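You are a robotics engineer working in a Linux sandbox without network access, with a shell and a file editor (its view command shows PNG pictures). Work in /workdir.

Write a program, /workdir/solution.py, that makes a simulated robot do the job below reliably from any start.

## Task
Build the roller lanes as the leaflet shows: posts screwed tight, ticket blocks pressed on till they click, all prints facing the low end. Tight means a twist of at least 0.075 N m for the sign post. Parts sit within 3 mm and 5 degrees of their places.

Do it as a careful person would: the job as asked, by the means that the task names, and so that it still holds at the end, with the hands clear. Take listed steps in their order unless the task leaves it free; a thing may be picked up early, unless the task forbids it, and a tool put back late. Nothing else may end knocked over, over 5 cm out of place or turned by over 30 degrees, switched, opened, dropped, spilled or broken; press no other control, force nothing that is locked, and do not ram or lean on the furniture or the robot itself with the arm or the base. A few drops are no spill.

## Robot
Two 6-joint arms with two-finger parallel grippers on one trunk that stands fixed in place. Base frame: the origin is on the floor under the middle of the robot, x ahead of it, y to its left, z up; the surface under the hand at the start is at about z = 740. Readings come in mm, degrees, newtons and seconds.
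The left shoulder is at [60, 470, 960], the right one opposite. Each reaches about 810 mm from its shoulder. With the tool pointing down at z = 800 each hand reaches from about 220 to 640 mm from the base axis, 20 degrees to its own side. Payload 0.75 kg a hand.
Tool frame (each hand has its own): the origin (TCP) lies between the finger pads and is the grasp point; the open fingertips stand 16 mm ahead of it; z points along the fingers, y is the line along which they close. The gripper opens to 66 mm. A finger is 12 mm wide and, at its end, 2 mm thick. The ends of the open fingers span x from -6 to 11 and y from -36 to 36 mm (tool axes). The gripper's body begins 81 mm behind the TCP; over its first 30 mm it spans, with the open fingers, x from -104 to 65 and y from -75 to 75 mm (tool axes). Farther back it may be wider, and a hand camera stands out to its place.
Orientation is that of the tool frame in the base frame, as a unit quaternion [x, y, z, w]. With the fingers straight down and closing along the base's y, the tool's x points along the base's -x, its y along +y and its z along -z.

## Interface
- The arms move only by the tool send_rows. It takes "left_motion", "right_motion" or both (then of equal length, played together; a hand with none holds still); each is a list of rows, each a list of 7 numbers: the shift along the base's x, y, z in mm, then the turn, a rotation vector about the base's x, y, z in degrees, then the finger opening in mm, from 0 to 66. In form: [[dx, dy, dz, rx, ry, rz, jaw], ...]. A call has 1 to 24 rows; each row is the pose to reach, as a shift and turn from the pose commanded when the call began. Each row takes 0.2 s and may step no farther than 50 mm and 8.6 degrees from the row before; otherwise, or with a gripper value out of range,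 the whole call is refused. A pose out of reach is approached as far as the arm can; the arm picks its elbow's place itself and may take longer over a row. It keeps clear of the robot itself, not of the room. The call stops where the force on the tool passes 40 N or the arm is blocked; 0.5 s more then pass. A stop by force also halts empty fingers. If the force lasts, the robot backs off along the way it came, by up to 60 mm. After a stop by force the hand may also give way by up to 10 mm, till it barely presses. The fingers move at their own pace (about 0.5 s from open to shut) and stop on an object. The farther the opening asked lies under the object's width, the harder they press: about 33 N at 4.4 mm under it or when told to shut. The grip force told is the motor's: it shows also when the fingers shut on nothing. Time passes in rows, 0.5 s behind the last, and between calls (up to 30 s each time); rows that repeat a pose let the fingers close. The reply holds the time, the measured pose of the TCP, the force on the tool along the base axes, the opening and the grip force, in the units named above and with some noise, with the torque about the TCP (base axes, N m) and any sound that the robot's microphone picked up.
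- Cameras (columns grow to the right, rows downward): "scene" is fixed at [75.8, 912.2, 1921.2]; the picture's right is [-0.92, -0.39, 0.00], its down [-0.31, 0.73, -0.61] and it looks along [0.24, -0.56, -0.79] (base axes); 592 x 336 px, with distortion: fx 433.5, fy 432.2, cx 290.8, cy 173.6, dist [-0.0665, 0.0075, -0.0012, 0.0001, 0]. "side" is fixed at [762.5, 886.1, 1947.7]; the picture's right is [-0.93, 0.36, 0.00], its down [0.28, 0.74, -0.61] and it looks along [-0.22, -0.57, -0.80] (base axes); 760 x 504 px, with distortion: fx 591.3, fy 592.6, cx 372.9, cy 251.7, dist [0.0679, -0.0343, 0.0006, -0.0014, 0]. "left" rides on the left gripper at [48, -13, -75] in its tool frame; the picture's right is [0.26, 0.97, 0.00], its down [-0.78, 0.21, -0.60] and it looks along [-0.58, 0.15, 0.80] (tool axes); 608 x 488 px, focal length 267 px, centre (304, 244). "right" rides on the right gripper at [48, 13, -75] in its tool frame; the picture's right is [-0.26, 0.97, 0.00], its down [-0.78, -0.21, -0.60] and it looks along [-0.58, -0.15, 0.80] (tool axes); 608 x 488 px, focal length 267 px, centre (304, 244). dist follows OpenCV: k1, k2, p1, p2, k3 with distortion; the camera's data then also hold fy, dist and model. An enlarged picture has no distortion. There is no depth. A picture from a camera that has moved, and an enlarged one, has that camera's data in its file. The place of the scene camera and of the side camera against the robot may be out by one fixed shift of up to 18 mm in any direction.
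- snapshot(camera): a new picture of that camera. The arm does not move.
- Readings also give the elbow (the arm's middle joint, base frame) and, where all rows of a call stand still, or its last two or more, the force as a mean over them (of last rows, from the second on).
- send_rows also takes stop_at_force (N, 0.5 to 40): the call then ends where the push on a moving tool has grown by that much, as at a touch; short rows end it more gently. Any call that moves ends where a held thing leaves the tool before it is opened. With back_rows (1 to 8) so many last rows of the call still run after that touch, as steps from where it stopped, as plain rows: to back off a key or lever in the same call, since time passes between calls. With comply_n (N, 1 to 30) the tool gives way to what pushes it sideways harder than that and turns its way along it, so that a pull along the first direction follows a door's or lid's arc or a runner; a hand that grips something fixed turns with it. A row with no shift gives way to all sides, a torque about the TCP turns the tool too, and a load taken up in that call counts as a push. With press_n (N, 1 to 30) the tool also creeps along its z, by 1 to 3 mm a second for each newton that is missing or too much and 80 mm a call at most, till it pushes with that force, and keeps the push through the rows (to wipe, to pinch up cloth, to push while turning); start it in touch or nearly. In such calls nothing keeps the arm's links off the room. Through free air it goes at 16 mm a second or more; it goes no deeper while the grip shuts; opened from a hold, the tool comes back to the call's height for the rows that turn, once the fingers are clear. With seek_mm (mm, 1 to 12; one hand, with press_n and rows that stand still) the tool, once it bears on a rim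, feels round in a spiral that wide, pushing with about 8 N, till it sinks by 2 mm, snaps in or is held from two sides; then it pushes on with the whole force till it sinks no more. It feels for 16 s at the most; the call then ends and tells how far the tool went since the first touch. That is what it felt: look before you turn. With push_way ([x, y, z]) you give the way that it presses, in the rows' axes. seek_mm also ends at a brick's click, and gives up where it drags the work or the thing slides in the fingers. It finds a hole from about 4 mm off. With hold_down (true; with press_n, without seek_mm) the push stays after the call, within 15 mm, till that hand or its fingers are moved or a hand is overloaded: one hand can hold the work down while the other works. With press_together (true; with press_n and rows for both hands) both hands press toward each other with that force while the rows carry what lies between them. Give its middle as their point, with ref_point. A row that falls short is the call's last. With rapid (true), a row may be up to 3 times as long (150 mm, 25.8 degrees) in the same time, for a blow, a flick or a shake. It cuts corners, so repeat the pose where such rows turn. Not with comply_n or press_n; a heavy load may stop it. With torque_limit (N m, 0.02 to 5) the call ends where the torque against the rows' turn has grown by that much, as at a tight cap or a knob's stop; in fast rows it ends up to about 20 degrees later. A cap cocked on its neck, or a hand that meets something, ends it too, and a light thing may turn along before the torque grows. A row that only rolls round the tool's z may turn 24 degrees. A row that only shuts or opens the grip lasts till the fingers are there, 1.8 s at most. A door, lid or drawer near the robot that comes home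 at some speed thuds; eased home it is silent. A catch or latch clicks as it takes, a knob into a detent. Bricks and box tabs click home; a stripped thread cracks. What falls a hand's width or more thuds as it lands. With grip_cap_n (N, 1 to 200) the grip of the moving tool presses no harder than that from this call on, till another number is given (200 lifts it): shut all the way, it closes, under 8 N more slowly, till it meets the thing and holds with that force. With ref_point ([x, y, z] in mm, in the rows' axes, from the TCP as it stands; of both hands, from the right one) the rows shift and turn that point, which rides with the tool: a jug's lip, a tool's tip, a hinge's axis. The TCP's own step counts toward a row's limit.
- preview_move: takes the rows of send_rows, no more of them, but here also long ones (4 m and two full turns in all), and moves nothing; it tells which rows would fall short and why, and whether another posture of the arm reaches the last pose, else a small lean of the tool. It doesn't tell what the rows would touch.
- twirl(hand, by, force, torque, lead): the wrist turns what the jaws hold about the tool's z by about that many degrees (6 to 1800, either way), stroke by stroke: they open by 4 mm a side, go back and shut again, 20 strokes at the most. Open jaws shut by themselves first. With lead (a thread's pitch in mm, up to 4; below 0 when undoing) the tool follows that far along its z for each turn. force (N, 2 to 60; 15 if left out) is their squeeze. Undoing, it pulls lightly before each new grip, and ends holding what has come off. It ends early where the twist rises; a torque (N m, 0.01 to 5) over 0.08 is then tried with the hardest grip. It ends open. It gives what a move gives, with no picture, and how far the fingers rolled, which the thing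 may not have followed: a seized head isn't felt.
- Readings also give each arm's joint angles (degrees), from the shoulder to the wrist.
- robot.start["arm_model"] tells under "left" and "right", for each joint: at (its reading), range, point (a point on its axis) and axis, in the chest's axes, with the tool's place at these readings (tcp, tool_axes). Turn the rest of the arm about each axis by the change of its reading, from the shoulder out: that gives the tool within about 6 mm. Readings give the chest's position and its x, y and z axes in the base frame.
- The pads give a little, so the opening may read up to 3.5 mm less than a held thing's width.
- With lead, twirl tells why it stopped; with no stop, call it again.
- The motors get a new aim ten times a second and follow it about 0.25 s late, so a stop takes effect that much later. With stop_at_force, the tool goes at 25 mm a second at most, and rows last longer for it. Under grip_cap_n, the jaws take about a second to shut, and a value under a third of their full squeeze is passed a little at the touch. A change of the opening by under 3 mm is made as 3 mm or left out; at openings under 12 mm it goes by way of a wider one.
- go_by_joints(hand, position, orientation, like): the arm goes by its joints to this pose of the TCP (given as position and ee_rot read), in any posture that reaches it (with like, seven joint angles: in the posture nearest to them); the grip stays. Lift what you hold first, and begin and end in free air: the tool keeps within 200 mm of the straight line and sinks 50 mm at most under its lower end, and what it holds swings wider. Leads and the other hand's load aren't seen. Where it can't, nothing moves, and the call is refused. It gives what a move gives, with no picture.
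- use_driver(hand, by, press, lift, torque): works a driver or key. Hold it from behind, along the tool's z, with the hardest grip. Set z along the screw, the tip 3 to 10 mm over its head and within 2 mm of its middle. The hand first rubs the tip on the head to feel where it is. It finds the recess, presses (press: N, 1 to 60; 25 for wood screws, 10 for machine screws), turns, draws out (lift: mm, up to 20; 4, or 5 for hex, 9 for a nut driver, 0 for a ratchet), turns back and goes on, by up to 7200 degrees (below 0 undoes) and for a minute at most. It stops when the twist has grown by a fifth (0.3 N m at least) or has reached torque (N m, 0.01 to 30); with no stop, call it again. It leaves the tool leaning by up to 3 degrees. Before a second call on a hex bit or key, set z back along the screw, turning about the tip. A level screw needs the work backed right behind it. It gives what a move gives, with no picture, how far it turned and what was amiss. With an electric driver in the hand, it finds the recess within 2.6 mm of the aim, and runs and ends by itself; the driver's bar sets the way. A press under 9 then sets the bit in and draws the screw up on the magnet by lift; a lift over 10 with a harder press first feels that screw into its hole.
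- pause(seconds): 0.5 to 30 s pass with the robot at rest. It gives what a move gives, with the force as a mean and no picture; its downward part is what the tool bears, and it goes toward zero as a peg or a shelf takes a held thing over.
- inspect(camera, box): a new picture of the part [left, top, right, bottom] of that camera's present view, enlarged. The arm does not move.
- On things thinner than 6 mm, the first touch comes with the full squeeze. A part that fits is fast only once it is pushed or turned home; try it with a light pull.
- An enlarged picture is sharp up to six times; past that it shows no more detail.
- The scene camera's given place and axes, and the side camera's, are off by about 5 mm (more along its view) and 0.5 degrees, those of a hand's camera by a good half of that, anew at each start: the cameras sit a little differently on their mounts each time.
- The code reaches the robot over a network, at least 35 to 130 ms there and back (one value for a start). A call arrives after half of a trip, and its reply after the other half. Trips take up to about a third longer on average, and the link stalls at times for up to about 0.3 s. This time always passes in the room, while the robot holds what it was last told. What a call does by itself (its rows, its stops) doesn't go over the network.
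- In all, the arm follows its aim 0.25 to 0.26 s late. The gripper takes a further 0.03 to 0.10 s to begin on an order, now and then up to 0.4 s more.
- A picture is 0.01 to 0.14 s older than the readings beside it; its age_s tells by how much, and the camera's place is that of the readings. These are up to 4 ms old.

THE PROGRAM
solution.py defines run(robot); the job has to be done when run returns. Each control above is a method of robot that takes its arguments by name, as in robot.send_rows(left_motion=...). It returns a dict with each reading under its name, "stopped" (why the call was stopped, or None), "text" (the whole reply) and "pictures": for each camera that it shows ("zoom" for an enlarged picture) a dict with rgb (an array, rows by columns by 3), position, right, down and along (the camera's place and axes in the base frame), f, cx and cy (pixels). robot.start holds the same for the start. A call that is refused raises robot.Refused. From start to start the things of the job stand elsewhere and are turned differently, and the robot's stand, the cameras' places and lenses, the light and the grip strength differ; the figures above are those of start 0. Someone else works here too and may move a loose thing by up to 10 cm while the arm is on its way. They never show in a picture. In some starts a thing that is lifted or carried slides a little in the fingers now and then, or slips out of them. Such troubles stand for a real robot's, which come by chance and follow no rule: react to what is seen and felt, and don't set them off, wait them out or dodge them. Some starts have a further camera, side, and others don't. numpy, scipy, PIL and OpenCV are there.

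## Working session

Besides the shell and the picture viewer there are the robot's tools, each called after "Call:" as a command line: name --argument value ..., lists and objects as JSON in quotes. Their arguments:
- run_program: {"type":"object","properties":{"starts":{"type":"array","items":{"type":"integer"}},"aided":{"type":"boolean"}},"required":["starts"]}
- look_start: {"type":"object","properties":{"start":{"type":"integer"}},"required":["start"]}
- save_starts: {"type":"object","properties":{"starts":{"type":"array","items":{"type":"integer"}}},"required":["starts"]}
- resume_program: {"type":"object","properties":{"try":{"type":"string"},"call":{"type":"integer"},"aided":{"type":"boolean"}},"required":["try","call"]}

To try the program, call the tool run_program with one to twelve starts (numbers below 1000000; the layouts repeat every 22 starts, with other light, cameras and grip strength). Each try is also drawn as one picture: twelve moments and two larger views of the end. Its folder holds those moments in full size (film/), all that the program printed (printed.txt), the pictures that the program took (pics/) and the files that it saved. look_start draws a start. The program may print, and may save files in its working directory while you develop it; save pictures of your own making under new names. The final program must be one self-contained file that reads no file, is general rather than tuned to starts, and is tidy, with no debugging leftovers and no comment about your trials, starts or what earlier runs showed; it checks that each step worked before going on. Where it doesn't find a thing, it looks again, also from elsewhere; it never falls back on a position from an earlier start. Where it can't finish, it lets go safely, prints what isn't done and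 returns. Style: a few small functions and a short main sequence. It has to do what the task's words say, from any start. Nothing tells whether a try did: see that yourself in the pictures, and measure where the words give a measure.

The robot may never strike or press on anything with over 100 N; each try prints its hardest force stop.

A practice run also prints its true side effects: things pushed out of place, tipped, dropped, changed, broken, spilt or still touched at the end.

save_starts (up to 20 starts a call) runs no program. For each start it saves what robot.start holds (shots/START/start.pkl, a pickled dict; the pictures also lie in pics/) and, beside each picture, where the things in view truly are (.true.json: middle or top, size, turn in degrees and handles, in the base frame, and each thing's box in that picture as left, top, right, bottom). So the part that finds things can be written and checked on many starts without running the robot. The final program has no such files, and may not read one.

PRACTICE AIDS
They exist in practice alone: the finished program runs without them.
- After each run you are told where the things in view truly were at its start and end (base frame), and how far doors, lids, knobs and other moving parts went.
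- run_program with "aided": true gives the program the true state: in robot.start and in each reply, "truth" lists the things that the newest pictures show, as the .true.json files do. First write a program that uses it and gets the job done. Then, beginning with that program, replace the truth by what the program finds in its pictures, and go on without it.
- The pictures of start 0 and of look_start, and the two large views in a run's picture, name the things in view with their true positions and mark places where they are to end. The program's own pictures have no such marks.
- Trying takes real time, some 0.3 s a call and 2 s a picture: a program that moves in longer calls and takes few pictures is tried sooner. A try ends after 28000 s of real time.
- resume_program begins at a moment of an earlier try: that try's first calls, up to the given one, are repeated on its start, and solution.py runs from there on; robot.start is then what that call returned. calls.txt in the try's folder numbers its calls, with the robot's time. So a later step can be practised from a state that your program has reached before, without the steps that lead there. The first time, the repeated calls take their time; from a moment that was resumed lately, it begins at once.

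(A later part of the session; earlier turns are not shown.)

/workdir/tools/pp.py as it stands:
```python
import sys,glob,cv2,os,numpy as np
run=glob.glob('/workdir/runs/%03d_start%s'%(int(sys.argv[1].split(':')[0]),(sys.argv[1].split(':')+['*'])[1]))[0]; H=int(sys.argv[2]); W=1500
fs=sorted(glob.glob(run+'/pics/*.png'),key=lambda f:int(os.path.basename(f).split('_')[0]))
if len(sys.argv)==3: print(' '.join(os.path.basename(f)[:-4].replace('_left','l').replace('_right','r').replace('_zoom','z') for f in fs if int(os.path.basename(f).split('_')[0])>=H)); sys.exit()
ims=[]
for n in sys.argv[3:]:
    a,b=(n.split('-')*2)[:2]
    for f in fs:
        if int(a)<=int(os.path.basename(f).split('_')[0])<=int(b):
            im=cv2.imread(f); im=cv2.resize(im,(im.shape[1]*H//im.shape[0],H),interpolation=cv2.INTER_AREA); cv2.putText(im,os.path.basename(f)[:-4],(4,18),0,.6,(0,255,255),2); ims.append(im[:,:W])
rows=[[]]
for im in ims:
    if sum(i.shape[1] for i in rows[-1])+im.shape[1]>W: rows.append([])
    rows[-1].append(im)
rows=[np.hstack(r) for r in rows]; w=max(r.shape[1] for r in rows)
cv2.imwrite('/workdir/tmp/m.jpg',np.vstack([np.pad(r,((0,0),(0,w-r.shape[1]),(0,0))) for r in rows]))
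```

View /workdir/tmp/m.jpg

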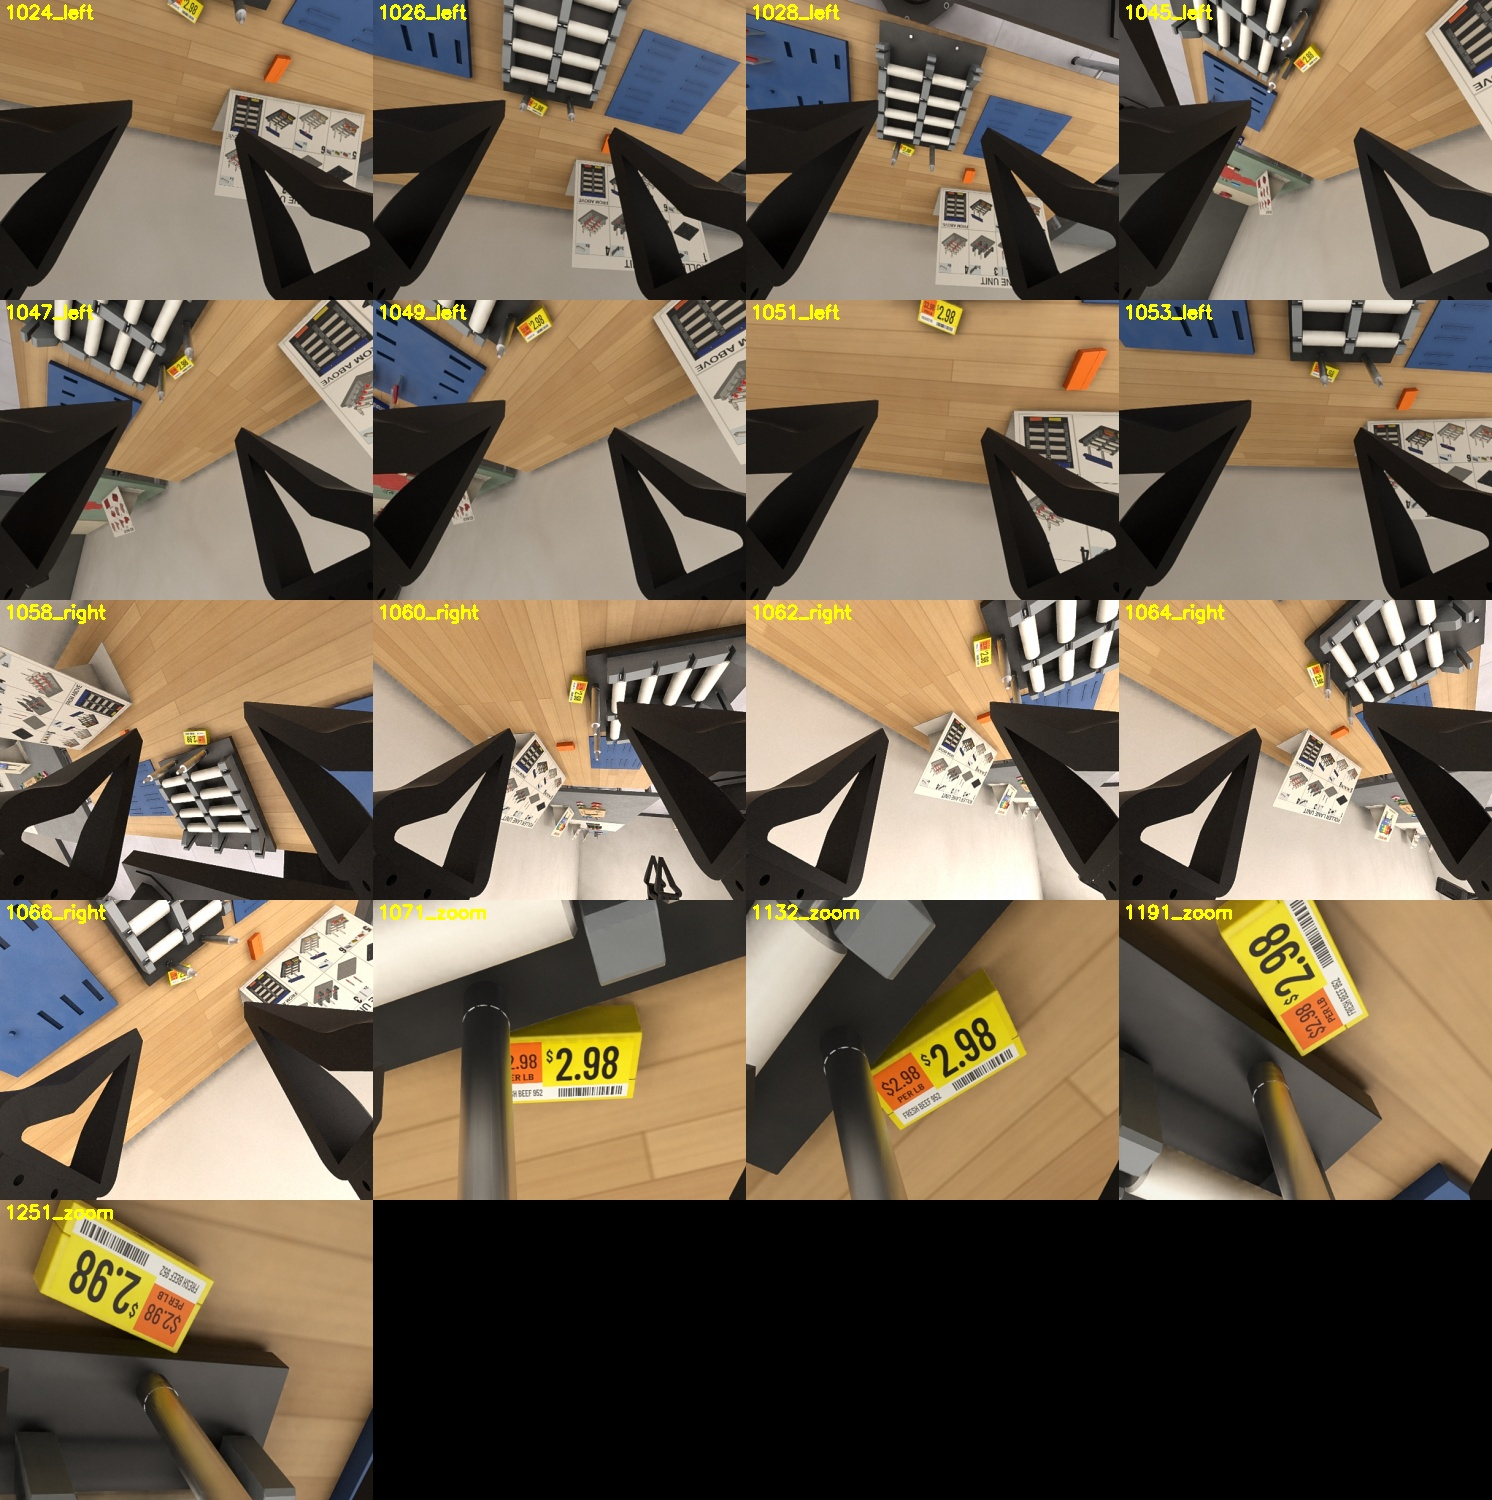

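```bash
cd /workdir; cat src/l_fasten.py src/d_arm.py
```

```text
# ---------------------------------------------------------------- fastening

def hover(bench, arm, tool, by):
    """Goes over a pose near the deck and gives how the deck is shifted as seen from there."""
    deck = bench.one("deck")
    before = deck.place
    bench.park(bench.other(arm))
    arm.grip(66)
    bench.go(arm, raised(arm, backed(tool, 15), by))
    return sight_fixture(bench, snap(arm), deck) @ inverse(before)


def press_home(bench, block):
    """Presses a ticket block on with the finger tips."""
    relief = bench.relief()
    for arm, tool, tip in pokes(bench.arms, carry(block.place, 32 * Z)):
        if relief.admits(shifted(tool, 3 * UP), 0):
            break
    else:
        raise Trouble("no hand can press on the %s" % block.kind.name)
    tool, arm.snapped = hover(bench, arm, tool, 40) @ tool, False
    arm.grip(0)
    perched = lower(arm, tool, tip, 7) > 4
    press_till_click(arm, tool, tip, 30)
    arm.relax()
    withdraw(arm)
    block.fast = arm.snapped
    if perched and not block.fast:
        take_off(bench, block, shifted(block.place, 4 * UP))
    if not block.fast:
        bench.forget(block)


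def strokes(arm, post, relief):
    """The runs of tool poses in which an arm can turn a post clockwise, with their costs."""
    for tilt in range(-50, 51, 10):
        tools = post.place @ spins(-Z, 8) @ pose((0, 0, 72), (180, 0, 0)) @ pose(by=tilt * Y) @ pose((-2.5, 0, -6))
        rolls, costs = arm.joints(tools)[:, 5], strain(arm, tools)
        smooth = abs(rolls - np.roll(rolls, 1)) < 30
        good = smooth & [cost < 3 and relief.admits(tool, 30) for cost, tool in zip(costs, tools)]
        for first in range(len(tools)):
            run = (first + np.arange(np.cumprod(np.roll(good, -first))[:22].sum())) % len(tools)
            if len(run) > 4:
                yield costs[run].mean() + 20 / len(run), arm, tools[run]


def screw(bench, post):
    """Turns a post down its stud, stroke by stroke, till the twist says that it is tight."""
    relief = bench.relief(post)
    options = [stroke for arm in bench.arms for stroke in strokes(arm, post, relief)]
    if not options:
        raise Trouble("no hand can turn the post")
    _, arm, stroke = min(options, key=lambda option: option[0])
    say("stroke", arm.side, len(stroke), angle(stroke[0, :3, 2], -UP))
    count, twists, lead = len(stroke), [], np.zeros(6)
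    stroke = hover(bench, arm, stroke[count // 2], 55) @ stroke
    path, strokes_per_turn = arm.joints(stroke), 45 / (count - 1)
    arm.grip(34)
    arm.line(stroke[count // 2], pace=10)
    arm.follow(path[count // 2:])
    back, forth = np.reshape(arm.aims([*path[::-1], *path] * 2)[2 * count:], (2, count, 6))
    push = [arm.effort(q, -2 * UP, (0, 0, 0)) for q in path]
    for _ in range(round(9 * strokes_per_turn)):
        arm.send(back + lead)
        lead += 0.6 * (path[0] - arm.offsets - arm.read)
        start = arm.miss(stroke[0]) #dev
        if length(arm.miss(stroke[0]) * [1, 1, 0.4]) > 2:
            say("  empty", start)
            arm.send(forth + lead)
            continue
        arm.grip(0)
        arm.send(forth + lead + push)
        if not 11 < arm.width < 17 or length(arm.miss(stroke[-1])) > 9:
            raise Trouble("the fingers are not true on the post")
        twists.append(arm.reply[arm.side + "_torque"][2])
        state(arm, "  stroke %d %s %s" % (8 * len(twists) * (count - 1), start, arm.miss(stroke[-1])))
        arm.grip(34)
        turns = len(twists) / strokes_per_turn
        if turns > 7 or turns > 3.6 and np.median(twists[-3:]) > np.median(twists[:round(2 * strokes_per_turn)]) + 0.07:
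            post.fast = True
            break
    withdraw(arm)
    check_seat(bench, arm, post)


FASTENINGS = {"post": screw, "yellow block": press_home, "orange block": press_home}


# ---------------------------------------------------------------- moving the deck

DECK_GYRATION = 110


def working_poses(bench):
    """For each open seat the tool poses, in the deck's frame, that can fill it when its turn comes, and their costs."""
    deck = bench.one("deck")
    built = [deck]
    for kind, seat, there in bench.seats(deck):
        if not there:
            relief = Relief(built, TABLE)
            ks = [k for k, tool in enumerate(deck.place @ seat @ kind.grips)
                  if tool[2, 2] < -0.4 and relief.admits(tool, kind.opening(k, 7)) and kind.fits(k)]
            yield seat @ kind.grips[ks], kind.costs[ks], kind.entry + 15
        built.append(Thing(kind, seat, deck))


def sweep(start, end):
    return filled(cells(np.vstack([carry(where, DECK.solids[0]) for where in (start, end)])))


def best_spot(bench):
    """The pose near its own in which the deck's hardest seat is easiest to fill and far parts have room."""
    deck = bench.one("deck")
    here, poses = deck.place, list(working_poses(bench))
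    standing = heights(bench.all("mat") + bench.all("holder"), bench.ground) > TABLE
    blocked = grown(np.uint8(standing | (bench.table == 0)), 5) * (1 - sweep(here, here))
    far = [thing for thing in bench.loose() if length((thing.middle - bench.nearer(thing).shoulder)[:2]) > 660]

    def hardest(where):
        gaps = [DECK.distance(carry(inverse(where) @ thing.place, thing.shape.cloud)).min() for thing in far]
        seats = [min((strain(arm, shifted(where, 6 * X) @ tools, lift) + costs).min() for arm in bench.arms)
                 for tools, costs, lift in poses]
        return max([*seats, 6 - min(gaps, default=60) / 10])

    best, askance = (hardest(here) - 2, here), (yaw_of(here) + 45) % 90 - 45
    for step in sorted(itertools.product(range(-130, -20, 6), range(-96, 97, 12), (0, -askance)), key=length):
        there, toll = shifted(here @ flat(0, 0, 0, step[2]), (*step[:2], 0)), length(step) / 80
        if toll + 1 < best[0] and not (blocked * sweep(here, there)).any():
            best = min(best, (hardest(there) + toll, there), key=lambda spot: spot[0])
    say("spot", hardest(here), best[0], step_of(here), step_of(best[1]))
    return best[1]


def take_hold(bench, peg, part, by):
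    """Pinches a peg of the deck or the part on it, if possible with the jaws closing along the pull; gives the arm."""
    deck = bench.one("deck")
    relief = Relief([thing for thing in bench.lying() if thing is not (part or deck)], bench.ground)
    if part:
        ks = [k for k in np.flatnonzero(part.kind.costs == 0) if part.kind.fits(k)]
        tools, width = part.place @ part.kind.grips[ks], part.kind.widths[0]
    else:
        foot, width = carry(deck.place, peg), 8
        tools = np.array([tiptoe(foot + turn(toward * UP) @ (-2, 0, 2), toward + flip, lean, toward)[0]
                          for toward in range(0, 360, 15) for flip in (0, 180) for lean in (15, 25, 35, 45)])
    costs = [strain(arm, tools, 40) + strain(arm, pose(by) @ tools) + 2 * abs(tools[:, 1, 1]) for arm in bench.arms]
    for side, n in cheapest(np.array(costs), 2 * DEAR):
        if all(relief.admits(tool, width + 16) for tool in (tools[n], backed(tools[n], 50))):
            arm = bench.arms[side]
            close_on(arm, hover(bench, arm, backed(tools[n], 35), 20) @ tools[n], width + 16, width, "deck")
            return arm
    raise Trouble("no hand can take hold of the deck")


def dragged(deck, peg, by):
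    """Where the deck comes to lie when a peg is drawn along the table: it trails like a cart."""
    for _ in range(4):
        lever = deck[:3, :3] @ peg
        swing = np.degrees(np.cross(lever, by / 4) / (DECK_GYRATION ** 2 + lever @ lever))
        deck = shifted(about(carry(deck, peg), swing) @ deck, by / 4)
    return deck


def astray(deck, goal):
    return length(carry(deck - goal, DECK.solids[0])).mean()


def pull_deck(bench, goal):
    """Draws the deck a hand's width toward a pose, by the near peg that suits this best."""
    deck, pull = bench.one("deck"), np.zeros(3)
    stage = between(deck.place, goal, 1 / np.ceil(astray(deck.place, goal) / 45))
    pegs = [(seat[:3, 3], part) for kind, seat, part in bench.seats(deck)
            if kind.name in FASTENINGS and (not part or part.fast)]
    pegs = sorted(pegs, key=lambda peg: carry(deck.place, peg[0])[0])[:2]
    (peg, part), by = min(itertools.product(pegs, lattice((48, 48, 0), (25, 25, 1))),
                          key=lambda way: astray(dragged(deck.place, way[0][0], way[1]), stage))
    if length(by) < 8:
        return
    arm = take_hold(bench, peg, part, by)
    start = arm.tool
    for share in (0.25, 0.5, 0.75, 1, 1, 1, 1, 1):
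        tool = shifted(start, share * by)
        if length(arm.miss(tool)[:2]) > 3:
            arm.line(tool, 5, pull)
            pull += 0.4 * arm.miss(tool) * [1, 1, 0]
            state(arm, "  pull %s %s" % (arm.miss(tool), pull))
    arm.relax()
    deck.local = dragged(deck.place, peg, -arm.miss(start) * [1, 1, 0])
    arm.grip(arm.width + 17)
    arm.line(backed(arm.tool, 50), pace=10)
    arm.grip(66)
    arm.line(raised(arm, arm.tool, 70))
    sight_fixture(bench, snap(arm), deck)
    say("  pulled", peg, by, step_of(deck.place), astray(deck.place, goal))


def hemmed_in(bench, thing):
    """Whether a loose part would be hard to take once the unit stands."""
    deck = bench.one("deck")
    unit_parts = [Thing(kind, seat, deck) for kind, seat, _ in bench.seats(deck) if kind.name != "header"]
    relief = Relief(unit_parts + [other for other in bench.things if not other.kind.entry], bench.ground)
    takes = [Takes(arm, thing, relief, True) for arm in bench.arms]
    return not any(take.grip(n, k) for take in takes for n, k in cheapest(take.costs, 2.5))


def make_room(bench, needed):
    """Clears away stray parts that aren't needed next, and brings the deck and the loose parts within easy reach."""
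    for thing in bench.loose():
        if thing.stray and thing.kind is not needed:
            move_aside(bench, thing)
    if any(thing.stray for thing in bench.things):
        return
    deck, goal = bench.one("deck"), best_spot(bench)
    way = grown(sweep(deck.place, goal) * (1 - grown(sweep(deck.place, deck.place), 4)), 24)
    for thing in bench.loose():
        if (way * (heights([thing]) > TABLE)).any():
            move_aside(bench, thing, avoid=way)
    for _ in range(5):
        if astray(deck.place, goal) > 14:
            pull_deck(bench, goal)
    for thing in sorted(bench.loose(), key=lambda thing: thing.middle[0]):
        if hemmed_in(bench, thing):
            move_aside(bench, thing)
# ---------------------------------------------------------------- arms

ELBOW, FOREARM, HAND = np.array([59.55, 0.0, 300.0]), 300.0, 199.7
FRICTION = np.array([0.18, 1.1, 0.45, 0.15, 0.22, 0.2])
SOFTNESS = np.array([0.38, 0.38, 0.15, 0.9, 0.3, 0.9])
JOINT_PACE = np.array([8, 2.5, 4, 15, 15, 15])
LOWEST, HIGHEST = np.array([-60, -60, 14, -115, 14, -172]), np.array([140, 71.5, 170, 115, 123, 172])
REACH = 603.0
KNUCKLES = np.array([(-100, 0, -100, 1), (60, 0, -90, 1), (0, 70, -95, 1), (0, -70, -95, 1), (0, 0, -200, 1)])
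TRUNK, TRUNK_GAP = np.array([-14, 116, 715]), 247


def spin(axis, degrees):
    c, s = np.cos(np.radians(degrees)), np.sin(np.radians(degrees))
    return np.array([[c, 0, s], [0, 1, 0], [-s, 0, c]] if axis == "y" else [[c, -s, 0], [s, c, 0], [0, 0, 1]])


class Arm:
    """One arm: its kinematics, its calibration and moves that allow for sag and friction."""

    def __init__(self, robot, side):
        self.robot, self.side = robot, side
        self.sign = 1 if side == "left" else -1
        self.shoulder = np.array([60.0, 470.0 * self.sign, 960.0])
        self.home = pointing((330, 470 * self.sign, 1060), 0)
        self.offsets, self.mount_error, self.mounts, self.mishaps = np.zeros(6), np.zeros(6), [], []
        self.band, self.slack = FRICTION.copy(), np.array([0, -0.6, 0, 0, 0, 0.0])
        self.take(robot.start)
        self.aim = self.read + self.sag(self.read) + self.band * self.slack
        self.jaw, self.wood, self.snapped = 66.0, None, False

    def chain(self, q):
        """The tool's pose, the joints' axes and points on them."""
        base = spin("z", -self.sign * q[0])
        elbow = self.shoulder + base @ spin("y", q[1]) @ ELBOW
        fore = base @ spin("y", q[1] + q[2])
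        wrist = elbow + FOREARM * fore[:, 2]
        hand = fore @ spin("z", -self.sign * q[3]) @ spin("y", q[4])
        tool = pose(wrist + HAND * hand[:, 2], hand @ spin("z", -self.sign * q[5]))
        axes = [-self.sign * UP, base[:, 1], base[:, 1], -self.sign * fore[:, 2], hand[:, 1], -self.sign * hand[:, 2]]
        return tool, np.array(axes), np.array([self.shoulder, self.shoulder, elbow, wrist, wrist, wrist])

    def forward(self, q):
        return self.chain(q)[0]

    def jacobian(self, q):
        tool, axes, points = self.chain(q)
        return np.vstack([np.radians(np.cross(axes, tool[:3, 3] - points).T), axes.T])

    def stretch(self, tool):
        return length(tool[..., :3, 3] - HAND * tool[..., :3, 2] - self.shoulder)

    def joints(self, tool):
        x, y, z = (tool[..., :3, 3] - HAND * tool[..., :3, 2] - self.shoulder).T
        upper, kink = length(ELBOW), np.arctan2(ELBOW[0], ELBOW[2])
        bend = np.arccos(np.clip((x * x + y * y + z * z - upper ** 2 - FOREARM ** 2) / (2 * upper * FOREARM), -1, 1))
        lift = np.arctan2(np.hypot(x, y), z) - np.arctan2(FOREARM * np.sin(bend), upper + FOREARM * np.cos(bend))
        bearing = np.arctan2(y, x)
        rest = Rotation.from_euler("YZ", -np.stack([lift + bend, bearing], -1)).as_matrix() @ tool[..., :3, :3]
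        twist, roll = np.arctan2(rest[..., 1, 2], rest[..., 0, 2]), np.arctan2(rest[..., 2, 1], -rest[..., 2, 0])
        tilt, way = np.arccos(np.clip(rest[..., 2, 2], -1, 1)), -self.sign
        return np.degrees(np.stack([way * bearing, lift - kink, bend + kink, way * twist, tilt, way * roll], -1))

    def spare(self, tool):
        """How far a pose lies inside the arm's range and off the trunk, in mm or in degrees of a joint."""
        q, stretch = self.joints(tool) - self.offsets, self.stretch(tool)
        gap = length((abs(KNUCKLES @ np.swapaxes(tool, -1, -2))[..., :3] - TRUNK).clip(0)).min(-1) - TRUNK_GAP
        return np.min([np.minimum(q - LOWEST, HIGHEST - q).min(-1), REACH - stretch, stretch - 200, gap], 0)

    def sag(self, q):
        _, _, points = self.chain(q)
        elbow, wrist = length(points[2:4, :2] - self.shoulder[:2])
        return np.array([0, -0.0028 * wrist - 0.0002 * elbow, -0.001 * (wrist - elbow), 0, 0, 0])

    def take(self, reply):
        self.reply, self.width = reply, reply[self.side + "_width"]
        self.force = np.array(reply[self.side + "_force"])
        q = np.delete(reply[self.side + "_joint angles"], 2)
        told = pose(reply[self.side + "_position"], Rotation.from_quat(reply[self.side + "_ee_rot"]).as_matrix())
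        model, weight = self.forward(q), np.repeat([10.0, 14.0], 3)
        miss = np.r_[told[:3, 3] - model[:3, 3], turn_of(told @ inverse(model))]
        jac = self.jacobian(q) * weight[:, None]
        self.read = q + np.linalg.solve(jac.T @ jac + np.eye(6) / 0.04 ** 2, jac.T @ (miss * weight))

    @property
    def tool(self):
        return self.forward(self.read + self.offsets)

    place = tool

    @property
    def lens(self):
        """The camera's pose in the tool frame."""
        told = np.mean(self.mounts[:12], axis=0)
        return stepped(pose(told[:3], told[3:]), self.mount_error)

    def rows(self, aims):
        """Takes as many joint aims off a list as one call can play, and gives their rows."""
        start = last = self.forward(self.aim)
        rows = []
        while aims and len(rows) < 22:
            self.aim = aims.pop(0)
            goal = self.forward(self.aim)
            parts = int(max(length(goal[:3, 3] - last[:3, 3]) / 48, length(turn_of(goal @ inverse(last))) / 8.3)) + 1
            for row in (between(last, goal, (k + 1) / parts) for k in range(parts)):
                rows.append(np.r_[row[:3, 3] - start[:3, 3], turn_of(row @ inverse(start)), self.jaw].tolist())
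            last = goal
        return rows

    def heed(self, reply):
        self.take(reply)
        self.snapped |= "snap" in reply["text"]
        if reply["stopped"]:
            self.slack = np.zeros(6)
            self.aim = self.read + self.sag(self.read)
            raise Trouble("the %s arm was stopped: %s" % (self.side, reply["stopped"]))

    def send(self, aims):
        aims = list(aims)
        while aims:
            self.heed(self.robot.send_rows(**{self.side + "_motion": self.rows(aims)}))

    def effort(self, q, force, point):
        """How far the joints' aims must lead for the hand to push with a force at a point of the tool."""
        tool, axes, points = self.chain(q)
        return SOFTNESS * (np.cross(axes, carry(tool, point) - points) @ force) / 1000

    def aims(self, path, push=None, point=(0, 0, 0)):
        """The aims that lead the arm along true joint angles, pushing with a force if one is given."""
        last, aims = self.read, []
        for q in path:
            q = q - self.offsets
            self.slack = np.clip(self.slack + (q - last) / 0.06, -1, 1)
            aims.append(q + self.sag(q) + self.band * self.slack + (0 if push is None else self.effort(q, push, point)))
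            last = q
        return aims

    def follow(self, path, push=None, point=(0, 0, 0)):
        """Follows true joint angles; in free air the end reading corrects the account of the aim."""
        before = self.read
        self.send(self.aims(path, push, point))
        if push is None:
            loose = np.clip((self.aim - self.read - self.sag(self.read)) / self.band, -1, 1)
            self.slack = np.where((abs(self.read - before) > 0.12) & (abs(self.slack) > 0.99), self.slack, loose)
            self.aim = self.read + self.sag(self.read) + self.band * self.slack

    def line(self, goal, pace=25.0, push=None, point=(0, 0, 0)):
        start = self.tool
        rows = max(length(goal[:3, 3] - start[:3, 3]) / pace, length(turn_of(goal @ inverse(start))) / 6,
                   *abs(self.joints(goal) - self.joints(start)) / JOINT_PACE)
        self.follow([self.joints(between(start, goal, s)) for s in eased(rows)], push, point)

    def swing(self, *goals, pace=35.0):
        """Goes through some poses, straight in its joints."""
        start, path = self.read + self.offsets, []
        for end in map(self.joints, goals):
            marks = [self.forward(q) for q in np.linspace(start, end, 6)]
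            rows = sum(max(length(b[:3, 3] - a[:3, 3]) / pace, length(turn_of(b @ inverse(a))) / 7.5)
                       for a, b in zip(marks, marks[1:]))
            path += [start + s * (end - start) for s in eased(max(rows, *abs(end - start) / JOINT_PACE))]
            start = end
        self.follow(path)

    def miss(self, goal, point=(0, 0, 0)):
        return carry(goal, point) - carry(self.tool, point)

    def approach(self, goal, point=(0, 0, 0), within=0.5, tries=8, way=-UP):
        """Comes to a pose one way with all joints' play taken up, anew till a point of the tool is in line."""
        q = self.joints(goal)
        run = q - self.joints(shifted(goal, -9 * way))
        ways = np.where(run < 0, -1, 1)
        run = ways * np.maximum(abs(run), [0.5, 0.5, 0.8, 1, 1, 1])
        aim = q - self.offsets + self.sag(q)
        for n in range(tries):
            self.send([aim - share * run + self.band * ways * (1 if share < 1 else -1)
                       for share in (1, 1, 0.7, 0.4, 0.15, 0)])
            self.slack = 1.0 * ways
            miss = self.miss(goal, point)
            if length(np.cross(miss, way)) < within * (1 + n / 10) and abs(miss @ way) < 1.5:
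                break
            aim = aim + (q - self.offsets - self.read) / (n + 1.5)

    def advance(self, start, goal, pace):
        """Goes on from one pose to the next with the lead that the aim has now."""
        path = np.array([between(start, goal, s) for s in eased(length((goal - start)[:3, 3]) / pace)])
        self.send(self.aim + self.joints(path) - self.joints(start))

    def press(self, force, point=(0, 0, 0)):
        """Pushes with about this force from where the hand stands."""
        lead = self.effort(self.read, force, point)
        aim = self.read + self.sag(self.read) + lead + self.band * np.clip(lead / 0.2, -1, 1)
        self.send(np.linspace(self.aim, aim, 5)[1:])

    def relax(self):
        self.slack = np.zeros(6)
        self.send(np.linspace(self.aim, self.read + self.sag(self.read), 3)[1:])

    def grip(self, jaw):
        if jaw != self.jaw:
            self.jaw = float(np.clip(jaw, 0, 66))
            self.send([self.aim] * (1 if jaw else 2))


def eased(rows):
    """Shares of a move, with a soft start and end."""
    if rows <= 0.3:
        return [1.0]
    count = int(np.ceil(rows)) + 2
    speed = np.minimum(np.minimum(np.arange(1, count + 1) / 2, np.arange(count, 0, -1) / 3), 1)
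    return np.cumsum(speed) / speed.sum()
```

```bash
cd /workdir; python3 tools/pp.py 49:144 860; cat tools/dryall.sh; wc -l tools/dry*.py dev/*.py
```

```text
865z 866l 868l 882l 886l 898z 899l 911l 915l 925z 926l 943l 946l 957z 958l 971l 975l 984z 985l 1000l 1003l 1013z 1014l 1030l 1040l 1042l 1044l 1046l 1049l 1051l 1054r 1056r 1058r 1060r 1062r 1064r 1071l 1073l 1075l 1077l 1079l 1081l 1084r 1086r 1088r 1090r 1092r 1094r 1102l 1104l 1106l 1108l 1110l 1112l 1115r 1117r 1119r 1121r 1123r 1125r 1132l 1134l 1136l 1138l 1140l 1142l 1145r 1148r 1150r 1152r 1154r 1156r
#!/bin/bash
cd /workdir/tools
A=(); B=(); i=0; for s in ${@:-$(seq 0 19)}; do if ((i%2)); then B+=($s); else A+=($s); fi; i=$((i+1)); done
(OMP_NUM_THREADS=1 OPENBLAS_NUM_THREADS=1 timeout 560 python3 dry.py ${A[@]} > ../tmp/dry_a.txt 2>&1 & OMP_NUM_THREADS=1 OPENBLAS_NUM_THREADS=1 timeout 560 python3 dry.py ${B[@]} > ../tmp/dry_b.txt 2>&1; wait)
cat ../tmp/dry_a.txt ../tmp/dry_b.txt | grep -v '^spot' | cut -c1-220
   64 tools/dry.py
   47 dev/base0.py
   84 dev/base1.py
   15 dev/chaos.py
  101 dev/common.py
   27 dev/e1.py
   18 dev/e10.py
   14 dev/e11.py
   11 dev/e12.py
    6 dev/e13.py
   25 dev/e14.py
    5 dev/e15.py
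   13 dev/e16.py
   39 dev/e2.py
   24 dev/e20.py
   37 dev/e3.py
   18 dev/e4.py
   25 dev/e5.py
   19 dev/e6.py
   21 dev/e7.py
   13 dev/e8.py
   13 dev/e9.py
    1 dev/sidetest.py
   26 dev/stoptest.py
  666 total
```

```bash
cd /workdir; python3 tools/pp.py 49:144 400 1030 1044 1046; cat tools/dry.py dev/chaos.py; grep -n "def hunt" -A75 src/h_find.py
```

```text
"""dry run of build() on the offline stock of a layout, with a perfect mock arm and mock sight"""
import sys,traceback
from lay import *
import lay, off
G=off.__dict__
VERB='-v' in sys.argv
def say(*a):
    if VERB or str(a[0]).startswith(('spot',)): print(*a)
    if a[0] in('hand over',): N['over']+=1
    if a[0]=='plan': N['plans']=N.get('plans','')+' '+a[1][0]+a[3]+('n' if a[5].any() else '')
G['say']=say
N={}
WIDTH=[0]
def world(s):
    B=Bench(FakeRobot(s)); W=pickle.load(open(f'/workdir/tmp/stock_{s}.pkl','rb')); B.table,B.ground=W['table'],W['ground']
    for n,p,f in W['things']:
        B.things.append(Thing(KINDS[n],p,f and B.one(f))); B.things[-1].examined=True
    for t in B.all('header'):
        h=[x for x in truths(s) if x['name']=='header sign'][0]
        if abs((yaw_of(t.place)-h['yaw']+180)%360-180)>90: t.local=t.local@about((0,-12,0),180*Z)
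    return B
class Mock:
    Refused=KeyError
    def __init__(s,start): s.start=start
    def send_rows(s,**k):
        N['calls']+=1; N['rows']+=max(map(len,k.values()))
        return {'stopped':None,'text':'','left_torque':[0,0,0],'right_torque':[0,0,0]}
    def snapshot(s,camera): N['pics']+=1; return {'pictures':s.start['pictures']}
    def inspect(s,camera,box): N['pics']+=1; return {'pictures':{'zoom':s.start['pictures'][camera]}}
def heed(a,reply):
    a.reply=reply
    for _ in range(3): a.read=a.aim-a.sag(a.read)-a.band*a.slack
    if a.jaw>0: a.width=a.jaw; a.was=False
    elif not getattr(a,'was',False): a.width=WIDTH[0]; a.was=True
    sp=a.spare(a.tool)
    if sp<-3: print('   beyond range %.0f'%sp,a.side,[f.name for f in traceback.extract_stack()[-7:-2]],a.read.round(),a.stretch(a.tool).round())
Arm.heed=heed
def press(a,*k): a.snapped=True
Arm.press=press
Arm.effort=lambda a,*k:np.zeros(6)
_close=close_on
def close_on(arm,tool,opening,width,name,*a): WIDTH[0]=width-1; _close(arm,tool,opening,width,name,*a); WIDTH[0]=13.6
G['close_on']=close_on
class F:
    def __init__(s,views,shape,guess,*a,**k): s.place=guess; s.share=.9; s.count=300; s.doubt=np.zeros(6)
G['Fit']=F; G['best_fit']=F
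_View=View
def snap(arm,part=None):
    N['pics']+=1; m=list(arm.mounts); v=_View(arm,arm.robot.start['pictures'][arm.side]); arm.mounts=m; return v
G['snap']=snap
def checkpoint(B,tag=''):
    if VERB: print('==',tag,N)
G['checkpoint']=checkpoint
def prepare(s):
    B=world(s); R=Mock(B.robot.start); B.robot=R; N.update(calls=0,rows=0,pics=0,over=0,plans=''); WIDTH[0]=13.6
    for a in B.arms: a.robot=R; _View(a,R.start['pictures'][a.side]); a.swing(a.home)
    return B
if __name__=='__main__':
  for s in [int(x) for x in sys.argv[1:] if x[0]!='-']:
    B=prepare(s); t=time.time()
    for _ in range(3):
      try: build(B); print(s,'OK',*N.values(),'%.0fs'%(time.time()-t)); break
      except Trouble as e: print(s,'TROUBLE',e,[(f.name,f.lineno) for f in traceback.extract_tb(e.__traceback__)][1:],*N.values(),'%.0fs'%(time.time()-t)); stand_back(B)
    sys.stdout.flush()
LIMIT[0]=14
DICE=np.random.default_rng(int(START)+1000); DROP=[None]; DROPS=[0]; ODDS={'post':.25,'rail':.2,'roller':.15,'stop':.3,'yellow block':.25,'orange block':.25,'header':.4}
_pick=pick
def pick(B,thing,grip):
    again=thing.stray or B.troubles; _pick(B,thing,grip)
    DROP[0]=thing if not again and DICE.uniform()<ODDS[thing.kind.name] and DROPS[0]<5 else None
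_swing=Arm.swing
def swing(A,*goals,**k):
    if DROP[0] is None or DROP[0].fixture is not A: return _swing(A,*goals,**k)
    follow=A.follow; share=DICE.uniform(.35,1.1); A.follow=lambda path:follow(path[:int(share*len(path))+1])
    try: _swing(A,*goals,**k)
    finally: del A.follow
    say('DROP',DROP[0].kind.name,DROP[0].middle,'deck',carry(inverse(BENCH[0].one('deck').place),DROP[0].middle)); DROP[0]=None; DROPS[0]+=1
    A.grip(min(A.width+14,66)); A.grip(0); raise Trouble('dropped for practice')
Arm.swing=swing
172:def hunt(views, kind, things, free):
173-    """Rough poses for a part where most of its colour is unexplained."""
174-    signs, tops = [unexplained(view, kind.colours[0], things, free) for view in views], -grown(-heights(things), 4)
175-    spots = GRID[free * grown(tops, 50) > TABLE]
176-    turns = Rotation.random(30000, 0).as_matrix().reshape(15, -1, 3, 3)
177-    score, place = breed(views, signs, kind, tops, CHANCE.choice(spots, turns.shape[:2]), turns, (12, 10, 8), 0)[0]
178-    say("  hunt", kind.name, "%.2f" % score, place[:3, 3])
179-    if score < 0.2:
180-        return []
181-    turns = turns[:, :600]
182-    place = breed(views, signs, kind, tops, np.tile(place[:3, 3], (15, 600, 1)), turns, (10, 8, 6, 5, 4, 3), 0.5)[0][1]
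183-    lines = twins(kind, place)[:, None]
184-    found = breed(views, signs, kind, tops, lines[..., :3, 3], lines[..., :3, :3], (8, 6, 5, 4, 3, 3, 2, 2), 2)
185-    return [place @ pose(-kind.pivot) for _, place in found[:8]]
186-
187-
188-def make_out(views, kind, guesses, hiders):
189-    """How well the views show a part in the best of some rough poses, and the pose that they give it."""
190-    def worth(view):
191-        return len(view.samples(kind.shape, guesses[0], hiders)[0])
192-
193-    near, centred = sorted(views, key=worth)[-5:], kind.shape.at(pose(-kind.middle))
194-    fits = [Fit(near, centred, guess @ pose(kind.middle), (4, 4, 4, 6, 6, 6), (10, 6, 4, 3), hiders)
195-            for guess in guesses]
196-    place = max(fits, key=lambda fit: fit.count * fit.share).place
197-    base = flat(*place[:3, 3], yaw_of(place))
198-    share, place = consensus(near, kind, kind.shape, base, inverse(base) @ place @ pose(-kind.middle), hiders)
199-    inside = carry(place, (kind.painted.cloud + kind.pivot) / 2)
200-    tint = np.median([view.pick(view.colours[kind.colours[0]], view.pixels(carry(inverse(view.camera), inside))).mean()
201-                      for view in near])
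202-    buried = sum((shape.distance(carry(inverse(at), inside)) < 0).mean() for shape, at in hiders)
203-    say("    tint", "%.2f %.2f %.2f" % (share, tint, buried))
204-    return share - max(0.3 - tint, 0) - 3 * max(buried - 0.03, 0), place
```

View /workdir/tmp/m.jpg

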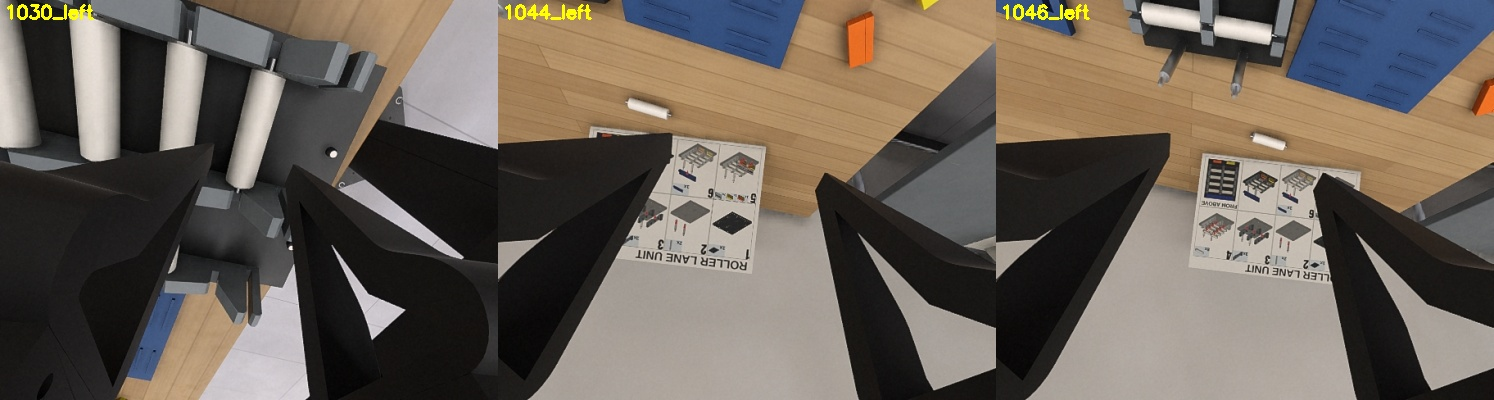

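```bash
cd /workdir; python3 tools/pp.py 49:144 60 | cut -c1-700; grep -l "" runs/04[1-4]_start*/out.txt | while read f; do s=${f#*start}; s=${s%/*}; if [ $((s%22)) = 12 ]; then echo $f; grep -A12 "plan roller \[ *7[0-9][0-9]" $f | cut -c1-200 | head -16; fi; done
```

```text
062l 064l 070r 072r 074r 077r 079r 081r 084r 086r 089r 091r 096l 109l 112l 126l 140l 155l 157l 176l 178l 183l 185l 207l 209l 212l 215l 233l 237l 245l 247l 259l 277l 279l 281l 283l 285l 287l 290r 292r 295r 297r 299r 301r 305r 314r 317r 337l 349l 365r 377z 378r 380r 390z 391r 396r 398r 406l 408l 497l 499l 506r 515r 518l 531z 532l 534l 548z 549l 551l 563z 564l 566l 577z 578l 580l 592z 593l 595l 608z 609l 611l 618z 619l 624l 626l 631l 634l 691l 697r 708z 709r 711r 728r 731r 741z 742r 744r 757r 761r 773r 777l 787z 788l 790l 807z 808l 810l 825l 828l 838z 839l 852l 856l 865z 866l 868l 882l 886l 898z 899l 911l 915l 925z 926l 943l 946l 957z 958l 971l 975l 984z 985l 1000l 1003l 1013z 1014l 1030l 1040l
runs/042_start100/out.txt
plan roller [730.33 244.08 750.62] 5.5 left [  0 -20] [   4.72    3.2    11.95   -1.94 -168.62   22.2 ]
  part roller 0.82 75 [-1.51  3.45  1.49  0.09 -0.06 -0.7 ]
    [s019]
  at grip [ 0.42 -0.88  0.08]
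  shut F [-12.5   4.5   4.6] M [0.13, 0.21, 0.03] w 20.4 33.0  
  lifted F [18.  -5.4 -7.7] M [-0.12, -0.15, 0.03] w 20.4 33.2  
  held roller 0.80 76 [ 0.85  0.12  0.64 -0.06  0.24  0.09]
    [s020]
insert left 0.3
  held roller 0.80 75 [-0.02  0.15 -0.19 -0.02  0.28 -0.13]
    [s021]
  over [0.38 0.25 0.48] [0.07 0.11 0.05]
    stage 2.5 [0.79 1.03 0.47] [1.3 0.1 2.3]
```

```bash
cd /workdir; python3 tools/pp.py 49:144 300 96-259 281-283;  sed -n 245,275p runs/049_start144/calls.txt | tr '\n' ';'; grep -n "^plan\|^==" runs/042_start100/out.txt | head -12 | cut -c1-150
```

```text
245 418.6 s send_rows;246 418.7 s snapshot;247 420.3 s send_rows;248 420.4 s snapshot;249 423.2 s send_rows;250 423.2 s snapshot;251 426.2 s send_rows;252 428.0 s send_rows;253 428.1 s snapshot;254 431.5 s send_rows;255 431.5 s snapshot;256 433.3 s send_rows;257 433.4 s snapshot;258 436.2 s send_rows;259 436.2 s snapshot;260 438.2 s send_rows;261 438.3 s snapshot;262 440.9 s send_rows;263 440.9 s snapshot;264 475.9 s send_rows;265 476.6 s send_rows;266 476.7 s snapshot;267 477.8 s send_rows;268 479.6 s send_rows;269 481.3 s send_rows;270 483.1 s send_rows;271 484.7 s send_rows;272 485.9 s send_rows;273 488.0 s send_rows;274 489.4 s send_rows;275 489.4 s snapshot;13:== call 75 clock 138.3 real 212 stock
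15:plan yellow block [649.17 250.38 755.81] 1.9 left [  0 -20] [  -2.5    0.    27.  -180.     0.     0. ]
45:== call 139 clock 266.4 real 336 stock
47:plan roller [441.84 227.51 755.21] 1.2 left [0 0] [  0.81   0.     9.79   0.   170.     0.  ]
95:plan orange block [707.57 390.01 748.69] 3.8 left [ 0 20] [15.5 15.  16.  90.  -0.  -0. ]
113:plan roller [730.33 244.08 750.62] 5.5 left [  0 -20] [   4.72    3.2    11.95   -1.94 -168.62   22.2 ]
128:plan header [ 762.41 -287.01  765.28] 7.9 right [ 15 -44] [-47.5 -12.   49.    0.  180.    0. ]
144:== call 310 clock 565.5 real 577 deck
145:plan post [ 569.22 -370.3   815.5 ] 4.7 right [0 0] [   5.99   -1.61   71.94  -17.   -129.1    -7.93]
166:== call 345 clock 627.0 real 632 post
185:== call 409 clock 757.4 real 733 stock
188:== call 411 clock 761.9 real 739 deck
```

View /workdir/tmp/m.jpg

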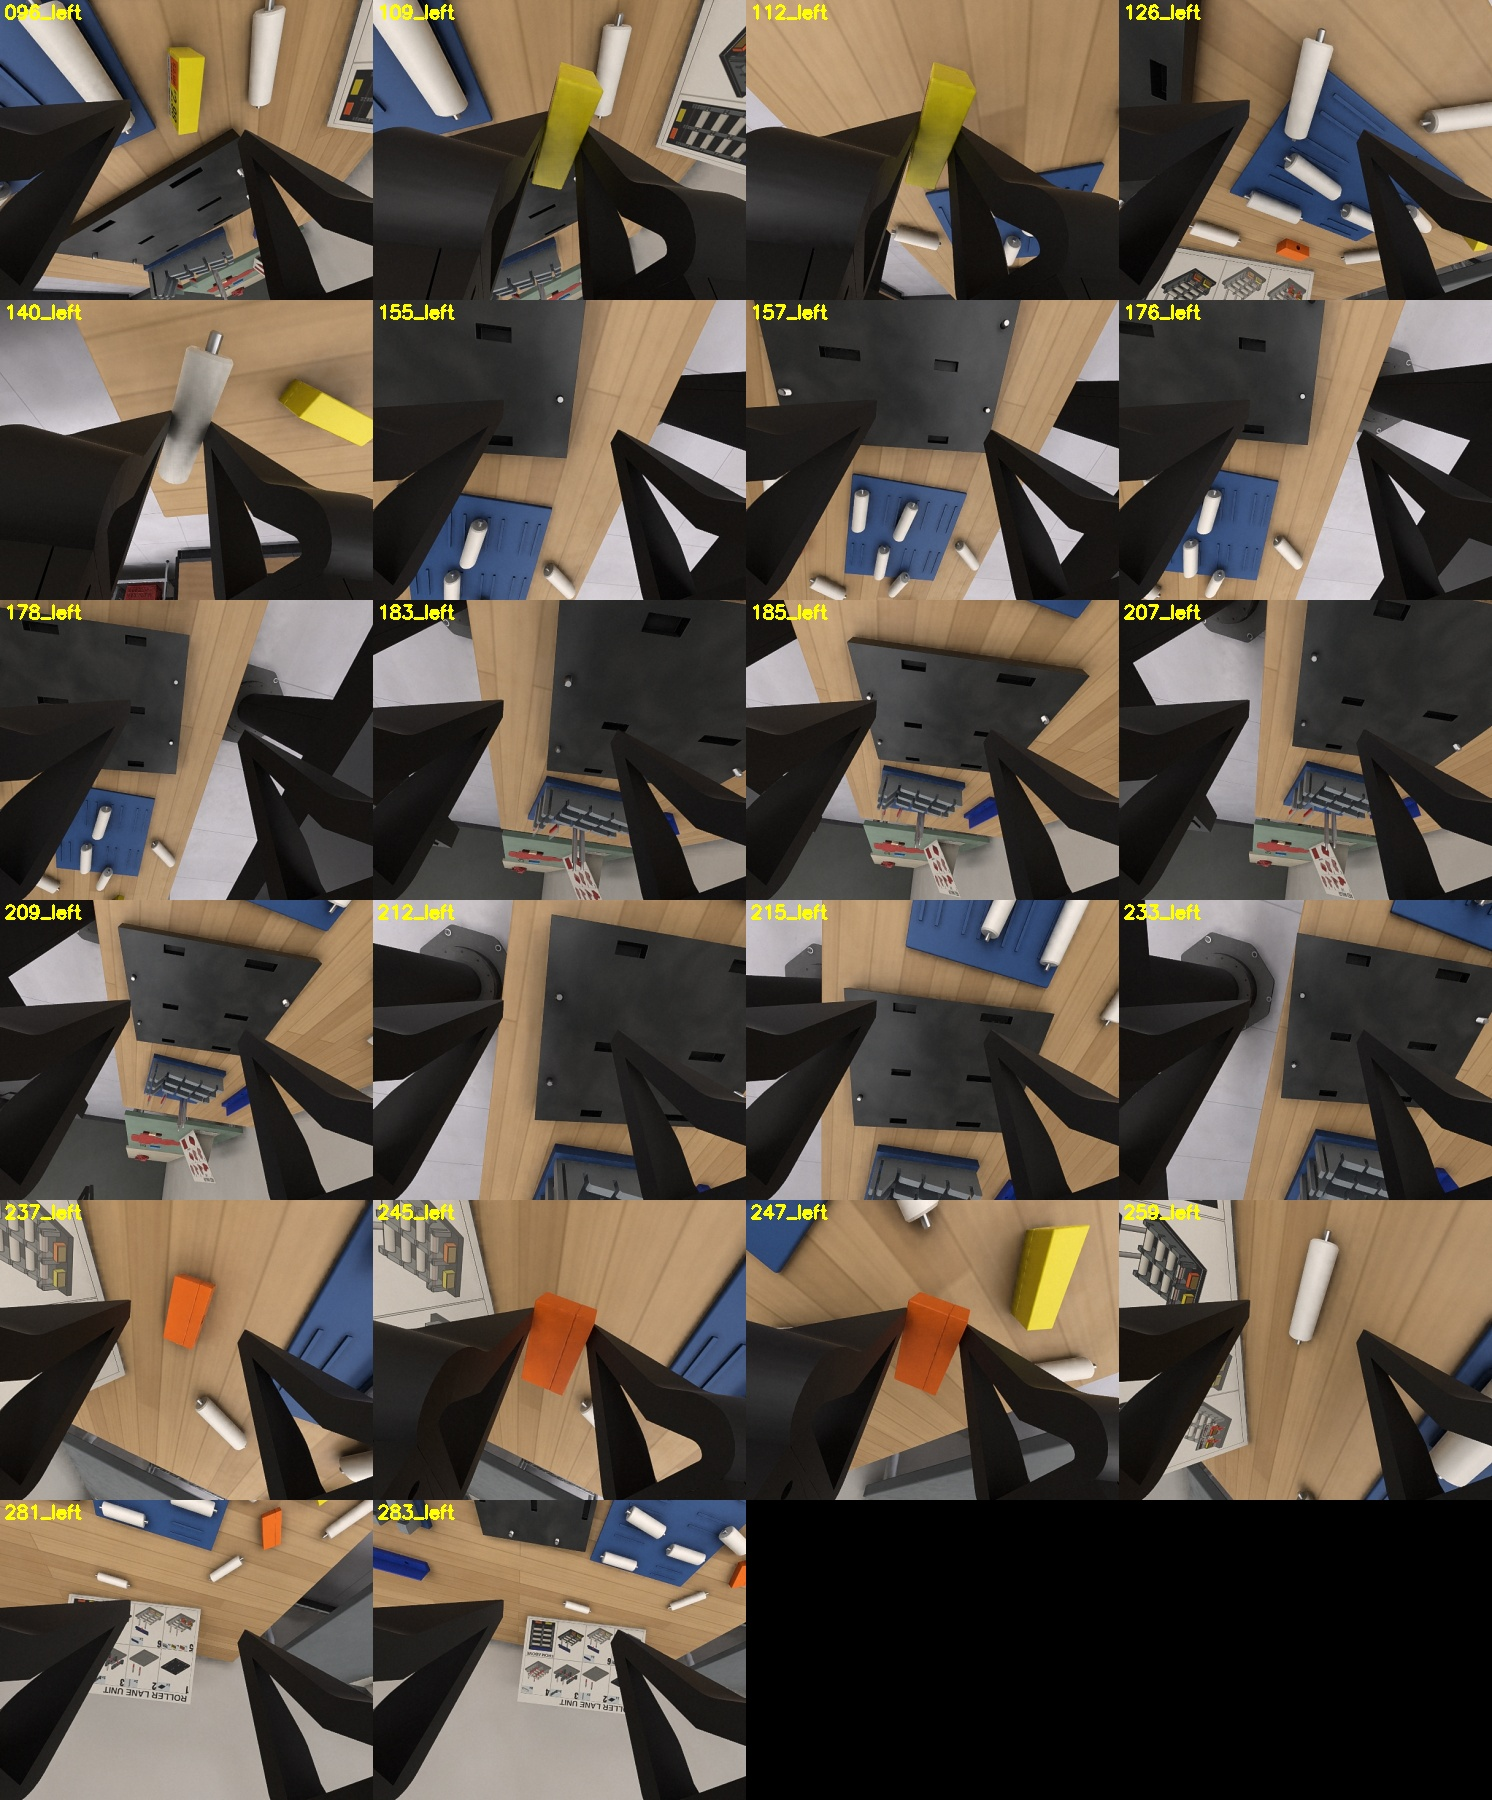

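```bash
cd /workdir; for r in 036 037 038 039 040 041 042 043 044 049; do for d in runs/${r}_start*; do n=$(grep -c "left the tool\|slipped out" $d/printed.txt); echo -n "${d#*start}:$n "; done; echo " <- $r"; done; echo; cat runs/04[1-4]_start*/printed.txt runs/049*/printed.txt | grep "^Trouble" | sed 's/row [0-9]*/row/; s/left \(arm\|hand\)/X/g; s/right \(arm\|hand\)/X/g' | cut -c1-90 | sort | uniq -c | sort -rn
```

```text
44:0 45:0 46:0 49:0 50:0 52:0 54:0 56:0  <- 036
57:0 58:0 60:0 62:0 63:0 71:0 78:0 84:0  <- 037
62:0  <- 038
115:0 66:0 67:0 68:0 69:0 70:0 73:0 93:0  <- 039
69:0 71:0 72:0 73:0 74:0 75:0 76:0 93:0  <- 040
72:0 74:0 77:0 79:0 80:0 81:0 82:0 93:0  <- 041
100:0 106:0 83:0 85:0 88:0 89:0 90:0 92:0  <- 042
106:0 90:0 94:0 95:0 96:0 97:0 98:0 99:0  <- 043
101:0 102:0 103:0 104:0 105:0 107:0 128:0 137:0  <- 044
140:0 141:0 142:0 143:0 144:0 145:0 20:3 21:1  <- 049

      5 Trouble: the roller is out of reach
      4 Trouble: the X was stopped: stopped in row (X): the held thing left the tool; the commande
      2 Trouble: the yellow block is out of reach
      2 Trouble: the yellow block is not where it was
      2 Trouble: the roller is not where it was
      1 Trouble: the fingers missed the yellow block
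      1 Trouble: the fingers missed the roller
```

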